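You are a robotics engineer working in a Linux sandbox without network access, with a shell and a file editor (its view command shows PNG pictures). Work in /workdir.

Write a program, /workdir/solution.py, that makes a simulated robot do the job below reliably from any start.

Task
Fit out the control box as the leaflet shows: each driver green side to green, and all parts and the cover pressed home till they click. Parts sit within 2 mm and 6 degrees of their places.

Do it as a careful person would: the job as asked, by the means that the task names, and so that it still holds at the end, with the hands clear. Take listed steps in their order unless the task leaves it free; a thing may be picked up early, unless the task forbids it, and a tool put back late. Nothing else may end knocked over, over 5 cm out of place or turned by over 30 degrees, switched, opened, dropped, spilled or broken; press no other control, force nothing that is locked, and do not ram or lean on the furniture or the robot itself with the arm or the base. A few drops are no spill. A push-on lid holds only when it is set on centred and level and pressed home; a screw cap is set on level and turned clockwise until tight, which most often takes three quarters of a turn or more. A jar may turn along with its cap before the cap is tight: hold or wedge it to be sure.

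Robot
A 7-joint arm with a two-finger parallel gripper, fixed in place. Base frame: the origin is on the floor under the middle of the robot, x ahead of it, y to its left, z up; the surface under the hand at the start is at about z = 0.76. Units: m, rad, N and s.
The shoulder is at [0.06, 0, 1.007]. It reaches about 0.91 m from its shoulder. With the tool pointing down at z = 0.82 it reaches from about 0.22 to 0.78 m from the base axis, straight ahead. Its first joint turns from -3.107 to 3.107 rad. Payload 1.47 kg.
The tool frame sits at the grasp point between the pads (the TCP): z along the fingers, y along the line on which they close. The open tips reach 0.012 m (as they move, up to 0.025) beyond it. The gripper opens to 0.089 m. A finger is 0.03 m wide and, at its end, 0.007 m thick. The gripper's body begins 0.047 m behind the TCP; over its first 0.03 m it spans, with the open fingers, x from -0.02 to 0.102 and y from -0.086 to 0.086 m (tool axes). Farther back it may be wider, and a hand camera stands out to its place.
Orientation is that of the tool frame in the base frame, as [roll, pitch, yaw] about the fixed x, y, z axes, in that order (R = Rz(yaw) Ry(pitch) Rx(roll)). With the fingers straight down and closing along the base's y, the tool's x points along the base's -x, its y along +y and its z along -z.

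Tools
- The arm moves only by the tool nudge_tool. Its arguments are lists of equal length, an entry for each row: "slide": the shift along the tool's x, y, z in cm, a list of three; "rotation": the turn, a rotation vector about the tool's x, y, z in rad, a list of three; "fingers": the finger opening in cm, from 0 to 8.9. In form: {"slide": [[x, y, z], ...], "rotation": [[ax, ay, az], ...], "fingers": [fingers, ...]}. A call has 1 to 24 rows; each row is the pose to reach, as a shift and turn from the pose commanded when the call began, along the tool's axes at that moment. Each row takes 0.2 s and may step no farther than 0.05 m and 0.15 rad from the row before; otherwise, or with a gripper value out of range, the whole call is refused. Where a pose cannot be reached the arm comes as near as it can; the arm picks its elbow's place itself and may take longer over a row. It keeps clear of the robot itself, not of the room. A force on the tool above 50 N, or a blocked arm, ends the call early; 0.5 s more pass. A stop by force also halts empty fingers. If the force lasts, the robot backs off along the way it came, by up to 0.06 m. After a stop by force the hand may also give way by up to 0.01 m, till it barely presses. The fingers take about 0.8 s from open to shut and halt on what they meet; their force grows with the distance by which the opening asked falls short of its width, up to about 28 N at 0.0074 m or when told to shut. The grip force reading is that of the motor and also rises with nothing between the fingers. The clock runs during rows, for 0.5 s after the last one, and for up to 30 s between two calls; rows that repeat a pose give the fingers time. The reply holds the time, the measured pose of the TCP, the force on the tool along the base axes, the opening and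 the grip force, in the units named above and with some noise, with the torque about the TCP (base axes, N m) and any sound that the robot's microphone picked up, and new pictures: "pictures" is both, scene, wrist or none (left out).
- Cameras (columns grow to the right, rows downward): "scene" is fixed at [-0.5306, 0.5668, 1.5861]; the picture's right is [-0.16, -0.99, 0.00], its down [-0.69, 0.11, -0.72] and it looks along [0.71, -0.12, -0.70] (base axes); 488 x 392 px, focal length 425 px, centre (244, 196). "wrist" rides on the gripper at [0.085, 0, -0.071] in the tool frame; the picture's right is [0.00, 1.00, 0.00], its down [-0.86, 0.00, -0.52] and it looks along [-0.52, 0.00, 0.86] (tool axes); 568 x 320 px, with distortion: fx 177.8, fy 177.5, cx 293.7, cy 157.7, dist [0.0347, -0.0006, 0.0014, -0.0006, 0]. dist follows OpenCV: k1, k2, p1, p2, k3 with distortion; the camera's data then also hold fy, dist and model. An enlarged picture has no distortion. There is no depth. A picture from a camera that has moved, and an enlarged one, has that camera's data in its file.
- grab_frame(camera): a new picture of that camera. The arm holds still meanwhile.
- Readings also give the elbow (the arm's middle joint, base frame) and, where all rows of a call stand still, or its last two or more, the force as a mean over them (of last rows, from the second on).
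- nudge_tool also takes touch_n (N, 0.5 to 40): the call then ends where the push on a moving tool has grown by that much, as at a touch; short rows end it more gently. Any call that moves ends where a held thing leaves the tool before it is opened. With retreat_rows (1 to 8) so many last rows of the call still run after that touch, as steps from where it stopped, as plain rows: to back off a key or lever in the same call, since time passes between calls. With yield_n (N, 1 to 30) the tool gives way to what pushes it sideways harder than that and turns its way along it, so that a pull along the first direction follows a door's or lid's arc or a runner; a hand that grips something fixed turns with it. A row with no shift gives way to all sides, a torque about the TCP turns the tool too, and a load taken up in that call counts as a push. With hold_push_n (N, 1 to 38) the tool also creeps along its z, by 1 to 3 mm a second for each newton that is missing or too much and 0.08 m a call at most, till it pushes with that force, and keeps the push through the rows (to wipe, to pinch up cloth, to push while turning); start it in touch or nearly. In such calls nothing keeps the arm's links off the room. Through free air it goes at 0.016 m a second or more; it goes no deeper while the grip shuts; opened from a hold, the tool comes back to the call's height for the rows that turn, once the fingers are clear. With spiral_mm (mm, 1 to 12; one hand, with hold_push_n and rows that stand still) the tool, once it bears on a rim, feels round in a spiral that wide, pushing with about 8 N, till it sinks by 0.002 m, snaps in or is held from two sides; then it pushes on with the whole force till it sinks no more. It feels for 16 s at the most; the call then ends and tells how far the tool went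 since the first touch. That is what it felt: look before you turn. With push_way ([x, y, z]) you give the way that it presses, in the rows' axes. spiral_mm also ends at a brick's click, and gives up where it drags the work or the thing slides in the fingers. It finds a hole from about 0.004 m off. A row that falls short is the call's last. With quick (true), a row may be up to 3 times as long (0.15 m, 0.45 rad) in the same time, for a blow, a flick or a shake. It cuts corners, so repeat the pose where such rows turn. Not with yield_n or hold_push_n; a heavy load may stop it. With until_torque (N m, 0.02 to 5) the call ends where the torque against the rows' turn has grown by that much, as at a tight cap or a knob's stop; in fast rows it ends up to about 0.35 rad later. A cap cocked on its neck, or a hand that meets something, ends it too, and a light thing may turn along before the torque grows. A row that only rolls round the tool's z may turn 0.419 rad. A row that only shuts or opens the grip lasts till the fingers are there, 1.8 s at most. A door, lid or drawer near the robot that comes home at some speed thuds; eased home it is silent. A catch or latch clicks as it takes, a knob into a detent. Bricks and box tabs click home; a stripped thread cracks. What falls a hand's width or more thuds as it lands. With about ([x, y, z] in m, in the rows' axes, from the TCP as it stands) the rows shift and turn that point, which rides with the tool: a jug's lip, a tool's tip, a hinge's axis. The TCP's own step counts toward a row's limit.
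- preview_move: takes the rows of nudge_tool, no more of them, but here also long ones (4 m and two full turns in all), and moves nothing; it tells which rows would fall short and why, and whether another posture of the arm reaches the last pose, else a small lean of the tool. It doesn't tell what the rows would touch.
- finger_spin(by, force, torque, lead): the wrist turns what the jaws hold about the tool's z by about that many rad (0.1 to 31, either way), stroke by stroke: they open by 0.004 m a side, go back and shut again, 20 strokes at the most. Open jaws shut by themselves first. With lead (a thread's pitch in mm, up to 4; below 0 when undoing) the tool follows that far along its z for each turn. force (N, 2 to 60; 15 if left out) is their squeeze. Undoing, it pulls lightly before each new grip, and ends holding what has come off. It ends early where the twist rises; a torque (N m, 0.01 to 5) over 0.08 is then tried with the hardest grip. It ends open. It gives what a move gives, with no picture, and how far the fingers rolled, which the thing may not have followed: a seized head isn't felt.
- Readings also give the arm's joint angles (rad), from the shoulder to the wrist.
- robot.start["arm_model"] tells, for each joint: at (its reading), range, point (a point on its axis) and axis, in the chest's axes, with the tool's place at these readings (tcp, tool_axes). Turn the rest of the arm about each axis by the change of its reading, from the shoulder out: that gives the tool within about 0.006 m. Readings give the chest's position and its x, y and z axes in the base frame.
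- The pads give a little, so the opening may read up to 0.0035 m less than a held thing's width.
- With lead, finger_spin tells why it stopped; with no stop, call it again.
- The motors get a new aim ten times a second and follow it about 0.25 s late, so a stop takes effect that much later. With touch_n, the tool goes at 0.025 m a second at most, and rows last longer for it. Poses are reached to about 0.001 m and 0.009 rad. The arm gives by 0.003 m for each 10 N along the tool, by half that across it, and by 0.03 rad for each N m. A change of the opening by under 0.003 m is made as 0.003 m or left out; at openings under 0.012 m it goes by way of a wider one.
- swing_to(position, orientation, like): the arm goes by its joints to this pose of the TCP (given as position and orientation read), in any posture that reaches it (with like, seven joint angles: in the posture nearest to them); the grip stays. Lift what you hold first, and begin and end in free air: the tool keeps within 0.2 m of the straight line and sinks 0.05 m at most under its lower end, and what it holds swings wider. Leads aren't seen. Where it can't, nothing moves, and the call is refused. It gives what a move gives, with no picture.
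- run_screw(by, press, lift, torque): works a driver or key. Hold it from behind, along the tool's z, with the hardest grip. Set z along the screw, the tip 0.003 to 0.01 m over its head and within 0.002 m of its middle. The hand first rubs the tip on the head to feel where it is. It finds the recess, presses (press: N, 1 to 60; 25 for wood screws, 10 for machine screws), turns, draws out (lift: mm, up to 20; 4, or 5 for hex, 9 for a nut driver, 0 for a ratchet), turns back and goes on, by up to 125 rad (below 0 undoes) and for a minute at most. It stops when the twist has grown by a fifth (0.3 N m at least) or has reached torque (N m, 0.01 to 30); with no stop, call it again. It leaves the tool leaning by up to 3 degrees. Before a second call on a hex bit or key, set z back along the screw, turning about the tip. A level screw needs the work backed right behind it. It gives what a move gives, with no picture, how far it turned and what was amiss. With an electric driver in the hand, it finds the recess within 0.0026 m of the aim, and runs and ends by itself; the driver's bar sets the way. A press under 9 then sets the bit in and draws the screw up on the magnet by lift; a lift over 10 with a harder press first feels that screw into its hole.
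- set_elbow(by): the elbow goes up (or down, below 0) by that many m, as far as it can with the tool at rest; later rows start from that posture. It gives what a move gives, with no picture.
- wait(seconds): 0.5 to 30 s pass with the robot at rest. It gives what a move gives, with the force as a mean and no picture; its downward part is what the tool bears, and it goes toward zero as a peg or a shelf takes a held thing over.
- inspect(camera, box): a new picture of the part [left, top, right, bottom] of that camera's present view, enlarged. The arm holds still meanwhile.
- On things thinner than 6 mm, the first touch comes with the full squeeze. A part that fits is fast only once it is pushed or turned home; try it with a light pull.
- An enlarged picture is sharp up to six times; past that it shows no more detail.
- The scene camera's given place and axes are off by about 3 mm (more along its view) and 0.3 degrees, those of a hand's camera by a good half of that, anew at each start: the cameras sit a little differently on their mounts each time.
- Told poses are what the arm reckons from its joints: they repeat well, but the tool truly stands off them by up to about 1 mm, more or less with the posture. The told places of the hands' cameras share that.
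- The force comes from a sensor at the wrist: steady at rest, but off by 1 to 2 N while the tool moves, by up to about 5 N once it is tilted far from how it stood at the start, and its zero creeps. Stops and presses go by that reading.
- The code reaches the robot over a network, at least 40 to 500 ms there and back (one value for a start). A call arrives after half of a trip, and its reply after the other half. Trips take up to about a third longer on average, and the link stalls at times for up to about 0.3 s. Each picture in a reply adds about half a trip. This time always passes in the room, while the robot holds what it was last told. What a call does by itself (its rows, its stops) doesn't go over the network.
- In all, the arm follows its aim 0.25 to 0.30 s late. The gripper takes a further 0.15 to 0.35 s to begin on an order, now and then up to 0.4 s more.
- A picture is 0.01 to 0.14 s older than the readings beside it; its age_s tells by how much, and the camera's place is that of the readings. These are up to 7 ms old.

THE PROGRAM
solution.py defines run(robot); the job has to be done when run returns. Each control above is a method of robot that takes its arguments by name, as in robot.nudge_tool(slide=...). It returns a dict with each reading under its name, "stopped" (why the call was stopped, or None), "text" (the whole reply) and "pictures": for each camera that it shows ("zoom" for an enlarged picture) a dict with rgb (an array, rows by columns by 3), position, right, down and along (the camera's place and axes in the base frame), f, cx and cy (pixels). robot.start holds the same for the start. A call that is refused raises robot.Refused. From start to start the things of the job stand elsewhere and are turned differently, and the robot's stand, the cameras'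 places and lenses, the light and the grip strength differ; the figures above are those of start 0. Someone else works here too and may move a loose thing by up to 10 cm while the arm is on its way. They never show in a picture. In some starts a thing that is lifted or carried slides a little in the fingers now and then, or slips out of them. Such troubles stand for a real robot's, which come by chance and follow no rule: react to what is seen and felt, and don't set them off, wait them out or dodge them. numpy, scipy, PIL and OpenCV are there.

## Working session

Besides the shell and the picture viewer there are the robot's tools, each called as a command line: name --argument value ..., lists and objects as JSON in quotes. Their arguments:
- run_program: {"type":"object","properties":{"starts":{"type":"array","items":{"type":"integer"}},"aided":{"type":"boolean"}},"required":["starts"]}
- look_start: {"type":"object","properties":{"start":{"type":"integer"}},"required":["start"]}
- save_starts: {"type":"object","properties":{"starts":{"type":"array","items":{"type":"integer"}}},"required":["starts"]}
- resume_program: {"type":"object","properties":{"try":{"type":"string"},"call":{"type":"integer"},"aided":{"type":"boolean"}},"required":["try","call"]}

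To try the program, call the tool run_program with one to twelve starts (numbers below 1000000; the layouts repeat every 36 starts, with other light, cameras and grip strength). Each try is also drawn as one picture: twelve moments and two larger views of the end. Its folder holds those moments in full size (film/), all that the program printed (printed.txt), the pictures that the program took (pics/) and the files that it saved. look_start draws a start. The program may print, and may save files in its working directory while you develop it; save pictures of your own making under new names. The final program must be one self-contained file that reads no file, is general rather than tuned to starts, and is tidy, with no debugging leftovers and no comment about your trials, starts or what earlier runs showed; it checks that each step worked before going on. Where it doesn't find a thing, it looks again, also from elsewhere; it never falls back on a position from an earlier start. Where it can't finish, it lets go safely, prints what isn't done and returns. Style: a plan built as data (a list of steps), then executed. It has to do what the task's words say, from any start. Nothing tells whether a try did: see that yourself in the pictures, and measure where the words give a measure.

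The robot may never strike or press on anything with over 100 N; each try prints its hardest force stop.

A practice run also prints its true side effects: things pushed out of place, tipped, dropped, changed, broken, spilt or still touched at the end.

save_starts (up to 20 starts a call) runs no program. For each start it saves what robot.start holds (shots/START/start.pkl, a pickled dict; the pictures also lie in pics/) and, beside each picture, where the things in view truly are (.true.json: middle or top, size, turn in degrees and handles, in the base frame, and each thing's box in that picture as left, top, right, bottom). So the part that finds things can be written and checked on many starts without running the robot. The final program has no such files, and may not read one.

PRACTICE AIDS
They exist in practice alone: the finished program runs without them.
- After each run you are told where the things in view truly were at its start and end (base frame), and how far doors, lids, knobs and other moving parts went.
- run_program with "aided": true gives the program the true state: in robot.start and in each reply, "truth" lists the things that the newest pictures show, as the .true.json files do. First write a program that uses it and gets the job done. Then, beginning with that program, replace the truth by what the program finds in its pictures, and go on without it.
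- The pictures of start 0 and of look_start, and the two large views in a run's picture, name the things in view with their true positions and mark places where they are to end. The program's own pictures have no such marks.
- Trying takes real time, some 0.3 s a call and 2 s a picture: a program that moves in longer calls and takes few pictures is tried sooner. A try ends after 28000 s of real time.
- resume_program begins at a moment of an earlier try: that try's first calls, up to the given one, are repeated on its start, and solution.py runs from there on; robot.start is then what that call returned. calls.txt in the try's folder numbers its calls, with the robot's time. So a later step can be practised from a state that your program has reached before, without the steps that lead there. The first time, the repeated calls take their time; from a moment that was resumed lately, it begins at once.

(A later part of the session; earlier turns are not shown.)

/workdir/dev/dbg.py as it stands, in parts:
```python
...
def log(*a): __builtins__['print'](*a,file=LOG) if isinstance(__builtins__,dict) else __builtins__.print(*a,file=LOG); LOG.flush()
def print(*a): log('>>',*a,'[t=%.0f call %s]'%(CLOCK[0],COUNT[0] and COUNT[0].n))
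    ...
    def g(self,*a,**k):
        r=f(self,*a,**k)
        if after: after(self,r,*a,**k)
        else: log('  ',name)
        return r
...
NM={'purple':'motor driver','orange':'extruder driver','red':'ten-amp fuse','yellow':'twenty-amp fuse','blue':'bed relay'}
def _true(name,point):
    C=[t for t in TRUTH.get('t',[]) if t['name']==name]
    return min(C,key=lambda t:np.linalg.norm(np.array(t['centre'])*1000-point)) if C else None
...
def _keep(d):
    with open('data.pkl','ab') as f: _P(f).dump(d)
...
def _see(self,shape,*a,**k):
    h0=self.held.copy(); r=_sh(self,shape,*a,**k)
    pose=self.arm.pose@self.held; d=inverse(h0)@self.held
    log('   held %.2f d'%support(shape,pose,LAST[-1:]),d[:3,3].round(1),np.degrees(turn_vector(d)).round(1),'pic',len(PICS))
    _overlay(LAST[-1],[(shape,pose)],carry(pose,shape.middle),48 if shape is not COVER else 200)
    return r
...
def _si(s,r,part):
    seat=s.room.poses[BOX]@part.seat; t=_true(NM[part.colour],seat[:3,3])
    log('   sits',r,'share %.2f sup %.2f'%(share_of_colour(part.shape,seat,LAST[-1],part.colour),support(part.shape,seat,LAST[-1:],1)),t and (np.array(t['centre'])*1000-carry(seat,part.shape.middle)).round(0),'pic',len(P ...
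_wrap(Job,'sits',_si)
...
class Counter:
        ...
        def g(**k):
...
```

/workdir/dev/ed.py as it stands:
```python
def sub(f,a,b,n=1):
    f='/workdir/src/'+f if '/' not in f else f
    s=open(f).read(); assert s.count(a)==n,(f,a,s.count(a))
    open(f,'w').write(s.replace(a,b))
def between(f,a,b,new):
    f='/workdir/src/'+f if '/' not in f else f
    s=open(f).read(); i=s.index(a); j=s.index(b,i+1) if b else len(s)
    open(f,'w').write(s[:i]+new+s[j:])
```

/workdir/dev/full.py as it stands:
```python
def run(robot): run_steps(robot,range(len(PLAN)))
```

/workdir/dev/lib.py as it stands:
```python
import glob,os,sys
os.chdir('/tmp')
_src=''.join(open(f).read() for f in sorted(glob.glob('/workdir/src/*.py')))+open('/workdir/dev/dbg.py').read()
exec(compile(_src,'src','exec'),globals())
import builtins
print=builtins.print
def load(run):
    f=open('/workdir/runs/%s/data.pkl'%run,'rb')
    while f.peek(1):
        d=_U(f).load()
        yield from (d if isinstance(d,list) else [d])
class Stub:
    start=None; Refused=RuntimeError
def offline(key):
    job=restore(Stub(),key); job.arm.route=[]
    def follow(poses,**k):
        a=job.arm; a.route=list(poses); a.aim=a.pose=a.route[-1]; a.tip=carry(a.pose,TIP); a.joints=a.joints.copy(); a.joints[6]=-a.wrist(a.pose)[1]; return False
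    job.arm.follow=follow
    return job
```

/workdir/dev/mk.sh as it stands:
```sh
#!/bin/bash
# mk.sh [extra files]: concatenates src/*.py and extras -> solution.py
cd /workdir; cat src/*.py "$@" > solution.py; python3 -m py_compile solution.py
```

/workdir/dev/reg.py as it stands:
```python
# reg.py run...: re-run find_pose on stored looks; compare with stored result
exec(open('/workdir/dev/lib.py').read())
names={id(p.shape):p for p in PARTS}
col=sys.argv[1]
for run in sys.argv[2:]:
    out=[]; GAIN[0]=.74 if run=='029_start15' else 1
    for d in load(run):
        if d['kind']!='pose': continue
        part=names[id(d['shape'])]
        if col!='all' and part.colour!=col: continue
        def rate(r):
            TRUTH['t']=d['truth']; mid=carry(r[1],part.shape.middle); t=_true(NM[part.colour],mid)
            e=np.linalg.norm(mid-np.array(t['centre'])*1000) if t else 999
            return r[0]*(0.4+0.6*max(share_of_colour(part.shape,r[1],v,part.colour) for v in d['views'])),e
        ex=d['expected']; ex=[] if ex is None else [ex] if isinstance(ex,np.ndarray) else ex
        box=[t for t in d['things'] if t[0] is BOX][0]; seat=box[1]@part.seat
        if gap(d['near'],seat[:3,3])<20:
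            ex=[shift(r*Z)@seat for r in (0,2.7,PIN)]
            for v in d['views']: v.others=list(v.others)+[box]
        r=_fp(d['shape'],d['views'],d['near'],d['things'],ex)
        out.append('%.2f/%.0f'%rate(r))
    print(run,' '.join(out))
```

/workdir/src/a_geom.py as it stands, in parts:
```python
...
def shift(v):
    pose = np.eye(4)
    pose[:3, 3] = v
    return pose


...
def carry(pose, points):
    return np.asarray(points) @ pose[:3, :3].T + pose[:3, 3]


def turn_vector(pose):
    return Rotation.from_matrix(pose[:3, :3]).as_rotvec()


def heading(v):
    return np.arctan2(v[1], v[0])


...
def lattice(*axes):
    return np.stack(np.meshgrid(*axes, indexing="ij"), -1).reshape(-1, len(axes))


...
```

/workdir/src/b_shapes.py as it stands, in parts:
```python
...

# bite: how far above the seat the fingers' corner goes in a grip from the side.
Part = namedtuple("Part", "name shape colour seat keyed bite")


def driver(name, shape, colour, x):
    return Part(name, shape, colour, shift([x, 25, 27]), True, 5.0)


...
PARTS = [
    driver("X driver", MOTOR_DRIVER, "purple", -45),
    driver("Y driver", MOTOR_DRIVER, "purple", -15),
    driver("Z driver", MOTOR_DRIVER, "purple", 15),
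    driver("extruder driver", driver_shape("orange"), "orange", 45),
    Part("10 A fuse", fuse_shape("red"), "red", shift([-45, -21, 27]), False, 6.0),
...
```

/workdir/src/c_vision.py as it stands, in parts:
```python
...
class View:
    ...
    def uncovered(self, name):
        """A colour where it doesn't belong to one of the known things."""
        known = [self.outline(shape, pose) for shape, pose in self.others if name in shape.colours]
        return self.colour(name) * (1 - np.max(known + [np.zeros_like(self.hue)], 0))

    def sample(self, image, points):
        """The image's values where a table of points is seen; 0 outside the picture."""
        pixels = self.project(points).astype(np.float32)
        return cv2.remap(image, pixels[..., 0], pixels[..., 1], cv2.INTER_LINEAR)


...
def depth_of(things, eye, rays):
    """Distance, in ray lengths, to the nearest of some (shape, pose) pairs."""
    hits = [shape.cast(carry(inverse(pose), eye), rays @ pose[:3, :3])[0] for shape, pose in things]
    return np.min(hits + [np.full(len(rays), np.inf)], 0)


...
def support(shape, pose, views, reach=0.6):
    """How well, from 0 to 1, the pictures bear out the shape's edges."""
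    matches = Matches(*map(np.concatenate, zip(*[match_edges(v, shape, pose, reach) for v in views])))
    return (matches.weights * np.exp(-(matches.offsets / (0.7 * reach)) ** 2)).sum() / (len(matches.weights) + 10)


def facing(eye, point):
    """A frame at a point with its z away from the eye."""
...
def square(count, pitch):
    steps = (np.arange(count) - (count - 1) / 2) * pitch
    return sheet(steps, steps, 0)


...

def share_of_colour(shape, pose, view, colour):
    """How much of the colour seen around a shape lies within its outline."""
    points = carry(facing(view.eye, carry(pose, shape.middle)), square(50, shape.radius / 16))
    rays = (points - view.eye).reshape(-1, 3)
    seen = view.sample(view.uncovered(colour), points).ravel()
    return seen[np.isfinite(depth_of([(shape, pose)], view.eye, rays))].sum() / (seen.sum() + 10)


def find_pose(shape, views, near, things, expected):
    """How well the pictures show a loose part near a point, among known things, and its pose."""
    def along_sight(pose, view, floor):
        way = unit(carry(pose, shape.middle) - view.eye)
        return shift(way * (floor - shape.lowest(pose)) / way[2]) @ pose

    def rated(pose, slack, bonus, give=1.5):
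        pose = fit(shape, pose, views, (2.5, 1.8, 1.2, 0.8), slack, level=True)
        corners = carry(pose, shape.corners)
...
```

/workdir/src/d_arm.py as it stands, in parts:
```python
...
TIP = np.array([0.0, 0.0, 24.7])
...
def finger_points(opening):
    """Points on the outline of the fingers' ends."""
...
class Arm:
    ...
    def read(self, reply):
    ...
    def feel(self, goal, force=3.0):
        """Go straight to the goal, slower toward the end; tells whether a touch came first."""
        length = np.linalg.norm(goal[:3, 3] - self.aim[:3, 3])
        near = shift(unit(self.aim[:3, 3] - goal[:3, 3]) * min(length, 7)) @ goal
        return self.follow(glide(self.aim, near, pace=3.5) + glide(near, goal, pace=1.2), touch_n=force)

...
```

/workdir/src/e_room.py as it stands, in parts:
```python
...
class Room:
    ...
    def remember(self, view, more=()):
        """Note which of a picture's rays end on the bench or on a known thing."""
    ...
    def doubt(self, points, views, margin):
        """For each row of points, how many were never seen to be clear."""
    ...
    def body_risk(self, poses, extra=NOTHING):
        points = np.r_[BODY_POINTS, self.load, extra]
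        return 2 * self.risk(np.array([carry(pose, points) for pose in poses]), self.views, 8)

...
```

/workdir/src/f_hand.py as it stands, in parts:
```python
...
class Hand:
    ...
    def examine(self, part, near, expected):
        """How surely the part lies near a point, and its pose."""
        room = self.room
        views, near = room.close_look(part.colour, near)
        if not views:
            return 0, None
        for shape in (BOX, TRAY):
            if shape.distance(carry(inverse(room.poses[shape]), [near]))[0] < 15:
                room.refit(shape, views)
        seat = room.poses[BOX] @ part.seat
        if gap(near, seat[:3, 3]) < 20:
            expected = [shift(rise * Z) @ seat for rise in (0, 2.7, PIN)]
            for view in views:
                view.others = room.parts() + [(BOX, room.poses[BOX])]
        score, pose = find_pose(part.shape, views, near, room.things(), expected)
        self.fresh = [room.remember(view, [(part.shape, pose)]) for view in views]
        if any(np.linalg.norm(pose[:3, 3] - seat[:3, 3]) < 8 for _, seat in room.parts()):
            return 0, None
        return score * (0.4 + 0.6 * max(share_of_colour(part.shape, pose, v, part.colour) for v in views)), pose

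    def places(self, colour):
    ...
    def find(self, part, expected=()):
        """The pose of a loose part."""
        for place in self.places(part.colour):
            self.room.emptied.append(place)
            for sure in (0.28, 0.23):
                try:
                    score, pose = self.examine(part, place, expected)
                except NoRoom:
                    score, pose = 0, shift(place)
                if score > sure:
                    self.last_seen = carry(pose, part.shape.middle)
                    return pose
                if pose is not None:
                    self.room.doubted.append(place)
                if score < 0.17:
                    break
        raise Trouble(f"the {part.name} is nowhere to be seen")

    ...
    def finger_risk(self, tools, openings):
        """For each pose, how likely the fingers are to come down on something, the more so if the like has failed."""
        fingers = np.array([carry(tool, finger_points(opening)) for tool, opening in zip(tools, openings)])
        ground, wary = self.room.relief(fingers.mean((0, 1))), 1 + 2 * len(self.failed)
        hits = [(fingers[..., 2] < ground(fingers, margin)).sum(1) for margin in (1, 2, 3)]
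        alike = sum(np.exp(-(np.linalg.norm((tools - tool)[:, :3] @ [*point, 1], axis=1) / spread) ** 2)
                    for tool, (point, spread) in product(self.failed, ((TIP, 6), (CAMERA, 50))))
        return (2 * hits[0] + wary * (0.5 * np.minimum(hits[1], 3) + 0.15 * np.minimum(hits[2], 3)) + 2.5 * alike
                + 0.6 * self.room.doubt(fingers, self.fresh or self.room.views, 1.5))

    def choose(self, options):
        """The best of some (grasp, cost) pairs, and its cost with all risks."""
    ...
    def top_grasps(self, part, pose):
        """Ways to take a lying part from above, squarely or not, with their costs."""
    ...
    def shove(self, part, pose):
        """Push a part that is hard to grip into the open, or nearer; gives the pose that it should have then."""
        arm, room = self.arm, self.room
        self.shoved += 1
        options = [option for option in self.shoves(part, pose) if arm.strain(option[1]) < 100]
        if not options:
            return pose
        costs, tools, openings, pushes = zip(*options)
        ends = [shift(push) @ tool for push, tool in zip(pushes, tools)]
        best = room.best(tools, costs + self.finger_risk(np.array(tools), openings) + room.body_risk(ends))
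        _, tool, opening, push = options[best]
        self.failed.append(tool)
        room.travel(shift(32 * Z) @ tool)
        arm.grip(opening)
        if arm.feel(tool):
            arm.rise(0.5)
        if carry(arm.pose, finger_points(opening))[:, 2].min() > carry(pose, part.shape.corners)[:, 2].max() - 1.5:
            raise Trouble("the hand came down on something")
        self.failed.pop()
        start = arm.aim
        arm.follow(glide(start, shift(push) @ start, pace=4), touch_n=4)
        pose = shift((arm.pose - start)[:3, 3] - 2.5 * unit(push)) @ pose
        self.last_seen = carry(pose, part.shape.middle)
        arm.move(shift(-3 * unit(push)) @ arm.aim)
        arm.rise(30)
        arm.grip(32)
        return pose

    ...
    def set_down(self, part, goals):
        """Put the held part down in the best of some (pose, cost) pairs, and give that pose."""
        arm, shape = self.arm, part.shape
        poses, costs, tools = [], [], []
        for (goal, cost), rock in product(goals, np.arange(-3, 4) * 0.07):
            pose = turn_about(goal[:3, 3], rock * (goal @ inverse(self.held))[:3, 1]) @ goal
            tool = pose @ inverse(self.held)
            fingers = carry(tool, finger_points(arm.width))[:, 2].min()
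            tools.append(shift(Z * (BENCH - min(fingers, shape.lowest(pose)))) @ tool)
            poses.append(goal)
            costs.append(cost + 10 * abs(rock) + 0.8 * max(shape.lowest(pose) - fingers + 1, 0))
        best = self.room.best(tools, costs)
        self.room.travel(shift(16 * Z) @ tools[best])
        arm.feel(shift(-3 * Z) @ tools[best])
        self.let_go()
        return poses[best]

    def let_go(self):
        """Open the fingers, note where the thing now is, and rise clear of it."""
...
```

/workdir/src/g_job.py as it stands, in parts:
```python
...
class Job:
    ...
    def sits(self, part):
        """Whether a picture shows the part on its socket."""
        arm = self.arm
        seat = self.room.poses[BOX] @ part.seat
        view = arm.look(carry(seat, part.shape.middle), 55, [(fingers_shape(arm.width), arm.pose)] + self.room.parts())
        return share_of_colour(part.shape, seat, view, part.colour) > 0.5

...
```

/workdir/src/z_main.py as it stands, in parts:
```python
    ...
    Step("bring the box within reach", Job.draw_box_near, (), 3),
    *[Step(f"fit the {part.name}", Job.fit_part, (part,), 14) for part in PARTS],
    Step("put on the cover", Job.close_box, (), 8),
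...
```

```bash
cd /workdir && cat > /tmp/e.py <<'E'
exec(open('/workdir/dev/ed.py').read())
between('c_vision.py','def share_of_colour','def find_pose','''def colour_shares(shape, pose, view, colour):
    """How much of the colour seen around a shape lies within its outline, and how much of the outline it fills."""
    points = carry(facing(view.eye, carry(pose, shape.middle)), square(50, shape.radius / 16))
    rays = (points - view.eye).reshape(-1, 3)
    seen = view.sample(view.uncovered(colour), points).ravel()
    inside = seen[np.isfinite(depth_of([(shape, pose)], view.eye, rays))]
    return inside.sum() / (seen.sum() + 10), inside.sum() / (len(inside) + 1)


''')
sub('f_hand.py','''        return score * (0.4 + 0.6 * max(share_of_colour(part.shape, pose, v, part.colour) for v in views)), pose
''','''        share, fill = np.max([colour_shares(part.shape, pose, view, part.colour) for view in views], 0)
        return score * (0.4 + 0.6 * share) * min(share * fill / part.solid, 1), pose
''')
sub('f_hand.py','(0.28, 0.23)','(0.28, 0.22)')
sub('f_hand.py','score < 0.17','score < 0.15')
sub('g_job.py','share_of_colour(part.shape, seat, view, part.colour) > 0.5','colour_shares(part.shape, seat, view, part.colour)[0] > 0.5')
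sub('b_shapes.py','''# bite: how far above the seat the fingers' corner goes in a grip from the side.
Part = namedtuple("Part", "name shape colour seat keyed bite")''','''# bite: how far above the seat the fingers' corner goes in a grip from the side.
# solid: the share of its outline that its colour fills at the least.
Part = namedtuple("Part", "name shape colour seat keyed bite solid", defaults=[0.6])''')
sub('b_shapes.py','True, 5.0)','True, 5.0, 0.18)')
sub('f_hand.py','''        return (2 * hits[0] + wary * (0.5 * np.minimum(hits[1], 3) + 0.15 * np.minimum(hits[2], 3)) + 2.5 * alike
                + 0.6 * self.room.doubt(fingers, self.fresh or self.room.views, 1.5))
''','''        between = np.array([carry(tool, lattice(np.linspace(-15, 15, 5), np.linspace(-0.4, 0.4, 5) * opening, [TIP[2]]))
                            for tool, opening in zip(tools, openings)])
        return (2 * hits[0] + wary * (0.5 * np.minimum(hits[1], 3) + 0.15 * np.minimum(hits[2], 3)) + 2.5 * alike
                + 0.6 * self.room.doubt(np.concatenate([fingers, between], 1), self.fresh or self.room.views, 1.5))
''')
sub('f_hand.py','''        ends = [shift(push) @ tool for push, tool in zip(pushes, tools)]
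        best = room.best(tools, costs + self.finger_risk(np.array(tools), openings) + room.body_risk(ends))
''','''        ends = [shift(push) @ tool for push, tool in zip(pushes, tools)]
        wakes = np.array([carry(tool, finger_points(opening)[::2]) + np.linspace(0.2, 1, 5)[:, None, None] * push
                          for _, tool, opening, push in options]).reshape(len(options), -1, 3)
        best = room.best(tools, costs + self.finger_risk(np.array(tools), openings) + room.body_risk(ends)
                         + 0.4 * room.doubt(wakes, self.fresh + room.views[-1:], 1.5))
''')
sub('f_hand.py','''        arm.feel(shift(-3 * Z) @ tools[best])
        self.let_go()
''','''        arm.feel(shift(-3 * Z) @ tools[best])
        self.room.stale |= arm.pose[2, 3] > tools[best][2, 3] + 9
        self.let_go()
''')
sub('z_main.py','(part,), 14)','(part,), 20)')
sub('/workdir/dev/dbg.py','share_of_colour(part.shape,seat,LAST[-1],part.colour)','colour_shares(part.shape,seat,LAST[-1],part.colour)[0]')
sub('/workdir/dev/dbg.py',"""    log('   held %.2f d'%support(shape,pose,LAST[-1:]),d[:3,3].round(1),np.degrees(turn_vector(d)).round(1),'pic',len(PICS))
""","""    t=CUR[0] and _true(NM[CUR[0]],pose[:3,3]); e=''
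    if t: e='tilt %.1f/%.0f err %s'%(np.degrees(np.arccos(pose[2,2])),t['tilt'],(carry(pose,shape.middle)-np.array(t['centre'])*1000).round(0))
    log('   held %.2f d'%support(shape,pose,LAST[-1:]),d[:3,3].round(1),np.degrees(turn_vector(d)).round(1),e,'pic',len(PICS))
    _keep(dict(kind='held',shape=shape,view=LAST[-1],tool=self.arm.pose,before=h0,after=self.held,width=self.grasp.width,truth=t))
""")
E
python3 /tmp/e.py; grep -n "share_of_colour" src/*.py dev/*.py | cut -c1-100
cat > /tmp/t.py <<'E'
exec(open('/workdir/dev/lib.py').read())
import time
job=offline('27889_397'); hand,room=job.hand,job.room
D=[d for d in load('037_start0') if d['kind']=='pose']
for d in D:
    if d['shape'] is PARTS[5].shape:
        pose=d['result'][1]; print('pose',pose[:3,3].round(0))
        hand.fresh=[room.remember(v,[(d['shape'],pose)]) for v in d['views']]
        t=time.time(); g,c=hand.choose(hand.top_grasps(PARTS[5],pose)); print(time.time()-t)
        print(c,carry(g.tool,TIP),heading(g.tool[:3,0]),hand.finger_risk(g.tool[None],[g.opening]))
E
python3 /tmp/t.py
```

```text
dev/fill.py:21:            sh=max(share_of_colour(part.shape,pose,v,part.colour) for v in views)
dev/reg.py:14:            return r[0]*(0.4+0.6*max(share_of_colour(part.shape,r[1],v,part.colour) fo
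dev/t1.py:10:        sc,p=find_pose(sh,V,near,[(TRAY,PS[2])]); sc*=0.4+0.6*max(share_of_colour(sh,p,
pose [341. 574. 762.]
1.442925214767456
15.081225627170895 [326.62 584.16 770.82] -0.754833063342706 [1.24]
pose [399. 537. 762.]
1.5040810108184814
12.814048075717395 [395.81 539.03 761.99] 0.9958776397092953 [0.78]
pose [399. 537. 762.]
1.4060633182525635
11.394049803298785 [393.64 535.67 761.99] 0.9899965097101624 [0.]
pose [426. 521. 762.]
1.442378044128418
17.135668835198473 [421.11 519.29 761.82] 1.007869301073707 [0.]
pose [452. 507. 762.]
1.394320011138916
8.366517810375806 [453.76 505.81 762.84] -0.5229459605514503 [3.13]
pose [452. 507. 762.]
1.4196021556854248
8.70200682137208 [453.9  506.06 760.6 ] -0.5289836815292173 [3.]
pose [693. -11. 762.]
1.3308000564575195
6.999456851241895 [686.21 -23.52 760.6 ] 1.0643309530424439 [3.19]
pose [693. -11. 762.]
1.441805124282837
5.318622509583324 [687.94 -20.02 760.6 ] 1.0654095918800193 [2.61]
pose [693. -11. 762.]
1.4211039543151855
5.180336436350352 [692.33 -13.   760.6 ] 1.0633754916156073 [1.8]
pose [693. -11. 762.]
1.4053902626037598
3.3458865735389285 [692.35 -12.83 760.6 ] 1.063434786870686 [0.]
pose [693. -11. 762.]
1.4121105670928955
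3.0597214824613888 [692.03 -12.96 760.6 ] 1.0628541511033152 [0.]
pose [707.  17. 762.]
1.4217121601104736
1.818009156778881 [704.02  12.06 760.6 ] 0.9826080124100534 [0.]
pose [754. -95. 762.]
1.4029762744903564
1.6849127161871973 [750.41 -99.85 760.6 ] 0.9394429031936964 [0.]
```

```bash
cd /workdir && sed -i 's/share_of_colour(\([^()]*\))/colour_shares(\1)[0]/' dev/fill.py dev/reg.py && bash dev/mk.sh dev/dbg.py dev/full.py
```

```text
(no output)
```

run_program --starts '[40,42,43,45,47,48]' --aided true

```text
start 40: the program ran to its end; ended at 2208 s after 955 calls; force stops 0; side effects: none; picture: runs/039_start40/film.png
truly, at the start (base frame, m): control box middle [0.708, -0.085, 0.774], turned 0.0 degrees; motor driver middle [0.683, 0.192, 0.772], turned 137.0 degrees; motor driver middle [0.647, 0.087, 0.771], turned -61.0 degrees; motor driver middle [0.781, 0.151, 0.767], turned -114.0 degrees; extruder driver middle [0.63, -0.005, 0.767], turned -100.0 degrees; ten-amp fuse middle [0.588, -0.15, 0.762], turned -169.0 degrees; twenty-amp fuse middle [0.587, 0.177, 0.762], turned 51.0 degrees; bed relay middle [0.715, 0.011, 0.768], turned 13.0 degrees; fan cover middle [0.713, -0.294, 0.789], turned 99.0 degrees
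truly, at the end (base frame, m): control box middle [0.707, -0.085, 0.774], turned 0.0 degrees; motor driver middle [0.723, -0.06, 0.793], turned 0.0 degrees; motor driver middle [0.663, -0.06, 0.793], turned 0.0 degrees; motor driver middle [0.693, -0.06, 0.793], turned 0.0 degrees; extruder driver middle [0.752, -0.061, 0.793], turned 0.0 degrees; ten-amp fuse middle [0.662, -0.106, 0.79], turned 0.0 degrees; twenty-amp fuse middle [0.69, -0.106, 0.79], turned -1.0 degrees; bed relay middle [0.723, -0.106, 0.797], turned 180.0 degrees; fan cover middle [0.707, -0.085, 0.806], turned 0.0 degrees; flux brush middle [0.815, -0.01, 0.769], turned -90.0 degrees; test cradle clamp middle [0.9, -0.043, 0.847], turned to 105.0 degrees (shut 0.0, open 105.0); test cradle middle [0.905, -0.11, 0.776], turned -90.0 degrees; sensor board middle [0.835, -0.26, 0.764], turned -85.0 degrees; lithium cell middle [0.848, 0.069, 0.769], turned -85.0 degrees; black banana plug middle [0.943, -0.09, 0.793], turned -90.0 degrees; red banana plug middle [0.943, -0.13, 0.793], turned -90.0 degrees
truly, parts that move: test cradle clamp turns from 0 (shut) to 105 (open) degrees: 105 at the start, 105 to 105 on the way, 105 at the end; heat gun trigger slides from 0 (shut) to 8 (open) mm: -0 at the start, -0 to -0 on the way, -0 at the end; soldering station power switch turns from -12 (shut) to 12 (open) degrees: -12 at the start, -12 to -12 on the way, -12 at the end; bench power supply volts dial turns from 0 (shut) to 270 (open) degrees: 0 at the start, 0 to 0 on the way, 0 at the end

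start 42: the program ran to its end; ended at 1720 s after 901 calls; force stops 1, the hardest at 50 N; side effects: none; picture: runs/039_start42/film.png
truly, at the start (base frame, m): control box middle [0.512, 0.115, 0.774], turned -16.0 degrees; motor driver middle [0.528, 0.36, 0.772], turned 165.0 degrees; motor driver middle [0.456, 0.243, 0.767], turned -71.0 degrees; motor driver middle [0.643, 0.179, 0.767], turned -8.0 degrees; extruder driver middle [0.431, 0.319, 0.767], turned 112.0 degrees; ten-amp fuse middle [0.599, 0.029, 0.762], turned 56.0 degrees; twenty-amp fuse middle [0.514, 0.01, 0.762], turned -169.0 degrees; bed relay middle [0.638, 0.275, 0.768], turned -115.0 degrees; fan cover middle [0.492, -0.154, 0.789], turned 80.0 degrees; test cradle clamp middle [0.75, 0.057, 0.847], turned to 105.0 degrees (shut 0.0, open 105.0); flux brush middle [0.665, 0.09, 0.769], turned -90.0 degrees
truly, at the end (base frame, m): control box middle [0.511, 0.115, 0.774], turned -16.0 degrees; motor driver middle [0.475, 0.152, 0.793], turned -16.0 degrees; motor driver middle [0.504, 0.143, 0.793], turned -16.0 degrees; motor driver middle [0.533, 0.136, 0.794], turned -16.0 degrees; extruder driver middle [0.561, 0.127, 0.794], turned -16.0 degrees; ten-amp fuse middle [0.462, 0.108, 0.79], turned -16.0 degrees; twenty-amp fuse middle [0.489, 0.1, 0.79], turned 164.0 degrees; bed relay middle [0.52, 0.091, 0.797], turned -16.0 degrees; fan cover middle [0.511, 0.115, 0.806], turned 164.0 degrees; flux brush middle [0.665, 0.09, 0.769], turned -90.0 degrees; antistatic holder middle [0.539, 0.292, 0.766], turned -89.0 degrees; lithium cell middle [0.698, 0.169, 0.769], turned -85.0 degrees; test cradle clamp middle [0.75, 0.057, 0.847], turned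 to 105.0 degrees (shut 0.0, open 105.0); lithium cell middle [0.761, 0.159, 0.769], turned -85.0 degrees; driver board middle [0.705, 0.29, 0.764], turned -82.0 degrees; test cradle middle [0.755, -0.01, 0.776], turned -90.0 degrees
truly, parts that move: test cradle clamp turns from 0 (shut) to 105 (open) degrees: 105 at the start, 105 to 105 on the way, 105 at the end; soldering station power switch turns from -12 (shut) to 12 (open) degrees: -12 at the start, -12 to -12 on the way, -12 at the end; soldering station heat dial turns from 0 (shut) to 180 (open) degrees: 0 at the start, 0 to 0 on the way, 0 at the end; heat gun trigger slides from 0 (shut) to 8 (open) mm: -0 at the start, -0 to -0 on the way, -0 at the end; reflow hot plate power switch turns from -12 (shut) to 12 (open) degrees: -12 at the start, -12 to -12 on the way, -12 at the end

start 43: the program ran to its end; ended at 1600 s after 848 calls; force stops 1, the hardest at 50 N; side effects: none; picture: runs/039_start43/film.png
truly, at the start (base frame, m): control box middle [0.539, -0.037, 0.774], turned 168.0 degrees; motor driver middle [0.652, 0.064, 0.767], turned -112.0 degrees; motor driver middle [0.501, 0.312, 0.767], turned -156.0 degrees; motor driver middle [0.672, 0.287, 0.767], turned 127.0 degrees; extruder driver middle [0.476, 0.245, 0.767], turned -149.0 degrees; ten-amp fuse middle [0.642, -0.063, 0.762], turned 119.0 degrees; twenty-amp fuse middle [0.482, 0.146, 0.762], turned 121.0 degrees; bed relay middle [0.588, 0.064, 0.768], turned 60.0 degrees; fan cover middle [0.535, -0.276, 0.789], turned 84.0 degrees; antistatic holder middle [0.592, 0.24, 0.766], turned -90.0 degrees
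truly, at the end (base frame, m): control box middle [0.539, -0.037, 0.774], turned 167.0 degrees; motor driver middle [0.577, -0.072, 0.792], turned 167.0 degrees; motor driver middle [0.519, -0.059, 0.793], turned 167.0 degrees; motor driver middle [0.548, -0.065, 0.793], turned 167.0 degrees; extruder driver middle [0.49, -0.052, 0.792], turned 167.0 degrees; ten-amp fuse middle [0.587, -0.027, 0.791], turned -13.0 degrees; twenty-amp fuse middle [0.56, -0.021, 0.79], turned 167.0 degrees; bed relay middle [0.528, -0.014, 0.797], turned -13.0 degrees; fan cover middle [0.539, -0.037, 0.806], turned 168.0 degrees; flux brush middle [0.715, 0.04, 0.769], turned -90.0 degrees; test cradle clamp middle [0.8, 0.007, 0.847], turned to 105.0 degrees (shut 0.0, open 105.0); sensor board middle [0.735, -0.21, 0.764], turned -85.0 degrees; test cradle middle [0.805, -0.06, 0.776], turned -90.0 degrees; antistatic holder middle [0.592, 0.24, 0.766], turned -90.0 degrees; red banana plug middle [0.843, -0.08, 0.793], turned -90.0 degrees; black test lead middle [0.862, 0.001, 0.775]
truly, parts that move: test cradle clamp turns from 0 (shut) to 105 (open) degrees: 105 at the start, 105 to 105 on the way, 105 at the end; heat gun trigger slides from 0 (shut) to 8 (open) mm: -0 at the start, -0 to -0 on the way, -0 at the end; soldering station power switch turns from -12 (shut) to 12 (open) degrees: -12 at the start, -12 to -12 on the way, -12 at the end; soldering station heat dial turns from 0 (shut) to 180 (open) degrees: 0 at the start, 0 to 0 on the way, 0 at the end

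start 45: the program ran to its end; ended at 1591 s after 826 calls; force stops 0; side effects: none; picture: runs/039_start45/film.png
truly, at the start (base frame, m): control box middle [0.658, -0.097, 0.774], turned -107.0 degrees; motor driver middle [0.536, 0.031, 0.767], turned -19.0 degrees; motor driver middle [0.743, 0.212, 0.767], turned -27.0 degrees; motor driver middle [0.592, 0.027, 0.767], turned -63.0 degrees; extruder driver middle [0.552, -0.092, 0.767], turned 64.0 degrees; ten-amp fuse middle [0.571, 0.089, 0.762], turned -6.0 degrees; twenty-amp fuse middle [0.753, 0.111, 0.762], turned 26.0 degrees; bed relay middle [0.714, 0.02, 0.768], turned 27.0 degrees; fan cover middle [0.658, -0.339, 0.789], turned 163.0 degrees
truly, at the end (base frame, m): control box middle [0.659, -0.097, 0.774], turned -108.0 degrees; motor driver middle [0.696, -0.062, 0.793], turned -108.0 degrees; motor driver middle [0.678, -0.119, 0.792], turned -108.0 degrees; motor driver middle [0.687, -0.091, 0.793], turned -108.0 degrees; extruder driver middle [0.669, -0.148, 0.793], turned -108.0 degrees; ten-amp fuse middle [0.652, -0.048, 0.79], turned 72.0 degrees; twenty-amp fuse middle [0.643, -0.075, 0.79], turned -108.0 degrees; bed relay middle [0.634, -0.106, 0.797], turned 72.0 degrees; fan cover middle [0.659, -0.097, 0.806], turned -108.0 degrees; flux brush middle [0.765, -0.06, 0.769], turned -90.0 degrees; test cradle clamp middle [0.85, -0.093, 0.847], turned to 105.0 degrees (shut 0.0, open 105.0); lithium cell middle [0.798, 0.019, 0.769], turned -85.0 degrees; test cradle middle [0.855, -0.16, 0.776], turned -90.0 degrees; black banana plug middle [0.893, -0.14, 0.793], turned -90.0 degrees; lithium cell middle [0.861, 0.009, 0.769], turned -85.0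 degrees; red banana plug middle [0.893, -0.18, 0.793], turned -90.0 degrees
truly, parts that move: test cradle clamp turns from 0 (shut) to 105 (open) degrees: 105 at the start, 105 to 105 on the way, 105 at the end; soldering station power switch turns from -12 (shut) to 12 (open) degrees: -12 at the start, -12 to -12 on the way, -12 at the end; reflow hot plate power switch turns from -12 (shut) to 12 (open) degrees: -12 at the start, -12 to -12 on the way, -12 at the end; soldering station heat dial turns from 0 (shut) to 180 (open) degrees: 0 at the start, 0 to 0 on the way, 0 at the end

start 47: the program ran to its end; ended at 1444 s after 741 calls; force stops 0; side effects: none; picture: runs/039_start47/film.png
truly, at the start (base frame, m): control box middle [0.586, 0.058, 0.774], turned -3.0 degrees; motor driver middle [0.683, 0.345, 0.767], turned 77.0 degrees; motor driver middle [0.475, 0.361, 0.767], turned -108.0 degrees; motor driver middle [0.712, -0.065, 0.767], turned 89.0 degrees; extruder driver middle [0.488, 0.058, 0.767], turned -16.0 degrees; ten-amp fuse middle [0.697, 0.216, 0.762], turned -74.0 degrees; twenty-amp fuse middle [0.534, 0.265, 0.767], turned 27.0 degrees; bed relay middle [0.544, 0.377, 0.768], turned 121.0 degrees; fan cover middle [0.58, -0.103, 0.789], turned -76.0 degrees; antistatic holder middle [0.555, 0.234, 0.766], turned -83.0 degrees
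truly, at the end (base frame, m): control box middle [0.585, 0.058, 0.774], turned -3.0 degrees; motor driver middle [0.602, 0.083, 0.793], turned -3.0 degrees; motor driver middle [0.572, 0.084, 0.792], turned -3.0 degrees; motor driver middle [0.542, 0.085, 0.793], turned -3.0 degrees; extruder driver middle [0.631, 0.081, 0.792], turned -3.0 degrees; ten-amp fuse middle [0.539, 0.039, 0.79], turned -2.0 degrees; twenty-amp fuse middle [0.567, 0.038, 0.79], turned -3.0 degrees; bed relay middle [0.6, 0.036, 0.797], turned -3.0 degrees; fan cover middle [0.585, 0.058, 0.806], turned -3.0 degrees; flux brush middle [0.715, 0.09, 0.769], turned -90.0 degrees; test cradle clamp middle [0.8, 0.057, 0.847], turned to 105.0 degrees (shut 0.0, open 105.0); antistatic holder middle [0.555, 0.235, 0.766], turned -83.0 degrees; lithium cell middle [0.748, 0.169, 0.769], turned -85.0 degrees; test cradle middle [0.805, -0.01, 0.776], turned -90.0 degrees; lithium cell middle [0.811, 0.159, 0.769], turned -85.0 degrees; black test lead middle [0.862, 0.051, 0.775]
truly, parts that move: test cradle clamp turns from 0 (shut) to 105 (open) degrees: 105 at the start, 105 to 105 on the way, 105 at the end; soldering station power switch turns from -12 (shut) to 12 (open) degrees: -12 at the start, -12 to -12 on the way, -12 at the end; bench power supply volts dial turns from 0 (shut) to 270 (open) degrees: 0 at the start, 0 to 0 on the way, 0 at the end; heat gun trigger slides from 0 (shut) to 8 (open) mm: -0 at the start, -0 to -0 on the way, -0 at the end; soldering station heat dial turns from 0 (shut) to 180 (open) degrees: 0 at the start, 0 to 0 on the way, 0 at the end

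start 48: the program ran to its end; ended at 1170 s after 589 calls; force stops 0; side effects: none; picture: runs/039_start48/film.png
truly, at the start (base frame, m): control box middle [0.608, -0.053, 0.774], turned 90.0 degrees; motor driver middle [0.693, 0.135, 0.767], turned -170.0 degrees; motor driver middle [0.506, 0.132, 0.767], turned -3.0 degrees; motor driver middle [0.583, 0.111, 0.772], turned -32.0 degrees; extruder driver middle [0.642, 0.048, 0.77], turned -98.0 degrees; twenty-amp fuse middle [0.486, 0.033, 0.762], turned 99.0 degrees; bed relay middle [0.52, -0.113, 0.768], turned -67.0 degrees; fan cover middle [0.586, -0.29, 0.789], turned -41.0 degrees; sensor board middle [0.735, -0.31, 0.764], turned -85.0 degrees; flux brush middle [0.715, -0.06, 0.769], turned -90.0 degrees
truly, at the end (base frame, m): control box middle [0.608, -0.053, 0.774], turned 90.0 degrees; motor driver middle [0.582, -0.038, 0.792], turned 90.0 degrees; motor driver middle [0.582, -0.068, 0.793], turned 90.0 degrees; motor driver middle [0.582, -0.098, 0.793], turned 90.0 degrees; extruder driver middle [0.583, -0.008, 0.792], turned 90.0 degrees; ten-amp fuse middle [0.628, -0.098, 0.79], turned 90.0 degrees; twenty-amp fuse middle [0.628, -0.07, 0.79], turned 90.0 degrees; bed relay middle [0.628, -0.037, 0.797], turned -90.0 degrees; fan cover middle [0.608, -0.053, 0.806], turned -90.0 degrees; flux brush middle [0.716, -0.062, 0.769], turned -91.0 degrees; test cradle clamp middle [0.8, -0.093, 0.847], turned to 105.0 degrees (shut 0.0, open 105.0); lithium cell middle [0.748, 0.019, 0.769], turned -85.0 degrees; antistatic holder middle [0.592, 0.14, 0.766], turned -90.0 degrees; lithium cell middle [0.811, 0.009, 0.769], turned -85.0 degrees; test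 cradle middle [0.805, -0.16, 0.776], turned -90.0 degrees; driver board middle [0.755, 0.14, 0.764], turned -82.0 degrees
truly, parts that move: test cradle clamp turns from 0 (shut) to 105 (open) degrees: 105 at the start, 105 to 105 on the way, 105 at the end; soldering station power switch turns from -12 (shut) to 12 (open) degrees: -12 at the start, -12 to -12 on the way, -12 at the end; soldering station heat dial turns from 0 (shut) to 180 (open) degrees: 0 at the start, 0 to 0 on the way, 0 at the end; reflow hot plate power switch turns from -12 (shut) to 12 (open) degrees: -12 at the start, -12 to -12 on the way, -12 at the end; reflow hot plate start button slides from 0 (shut) to 3 (open) mm: -0 at the start, -0 to -0 on the way, -0 at the end
```

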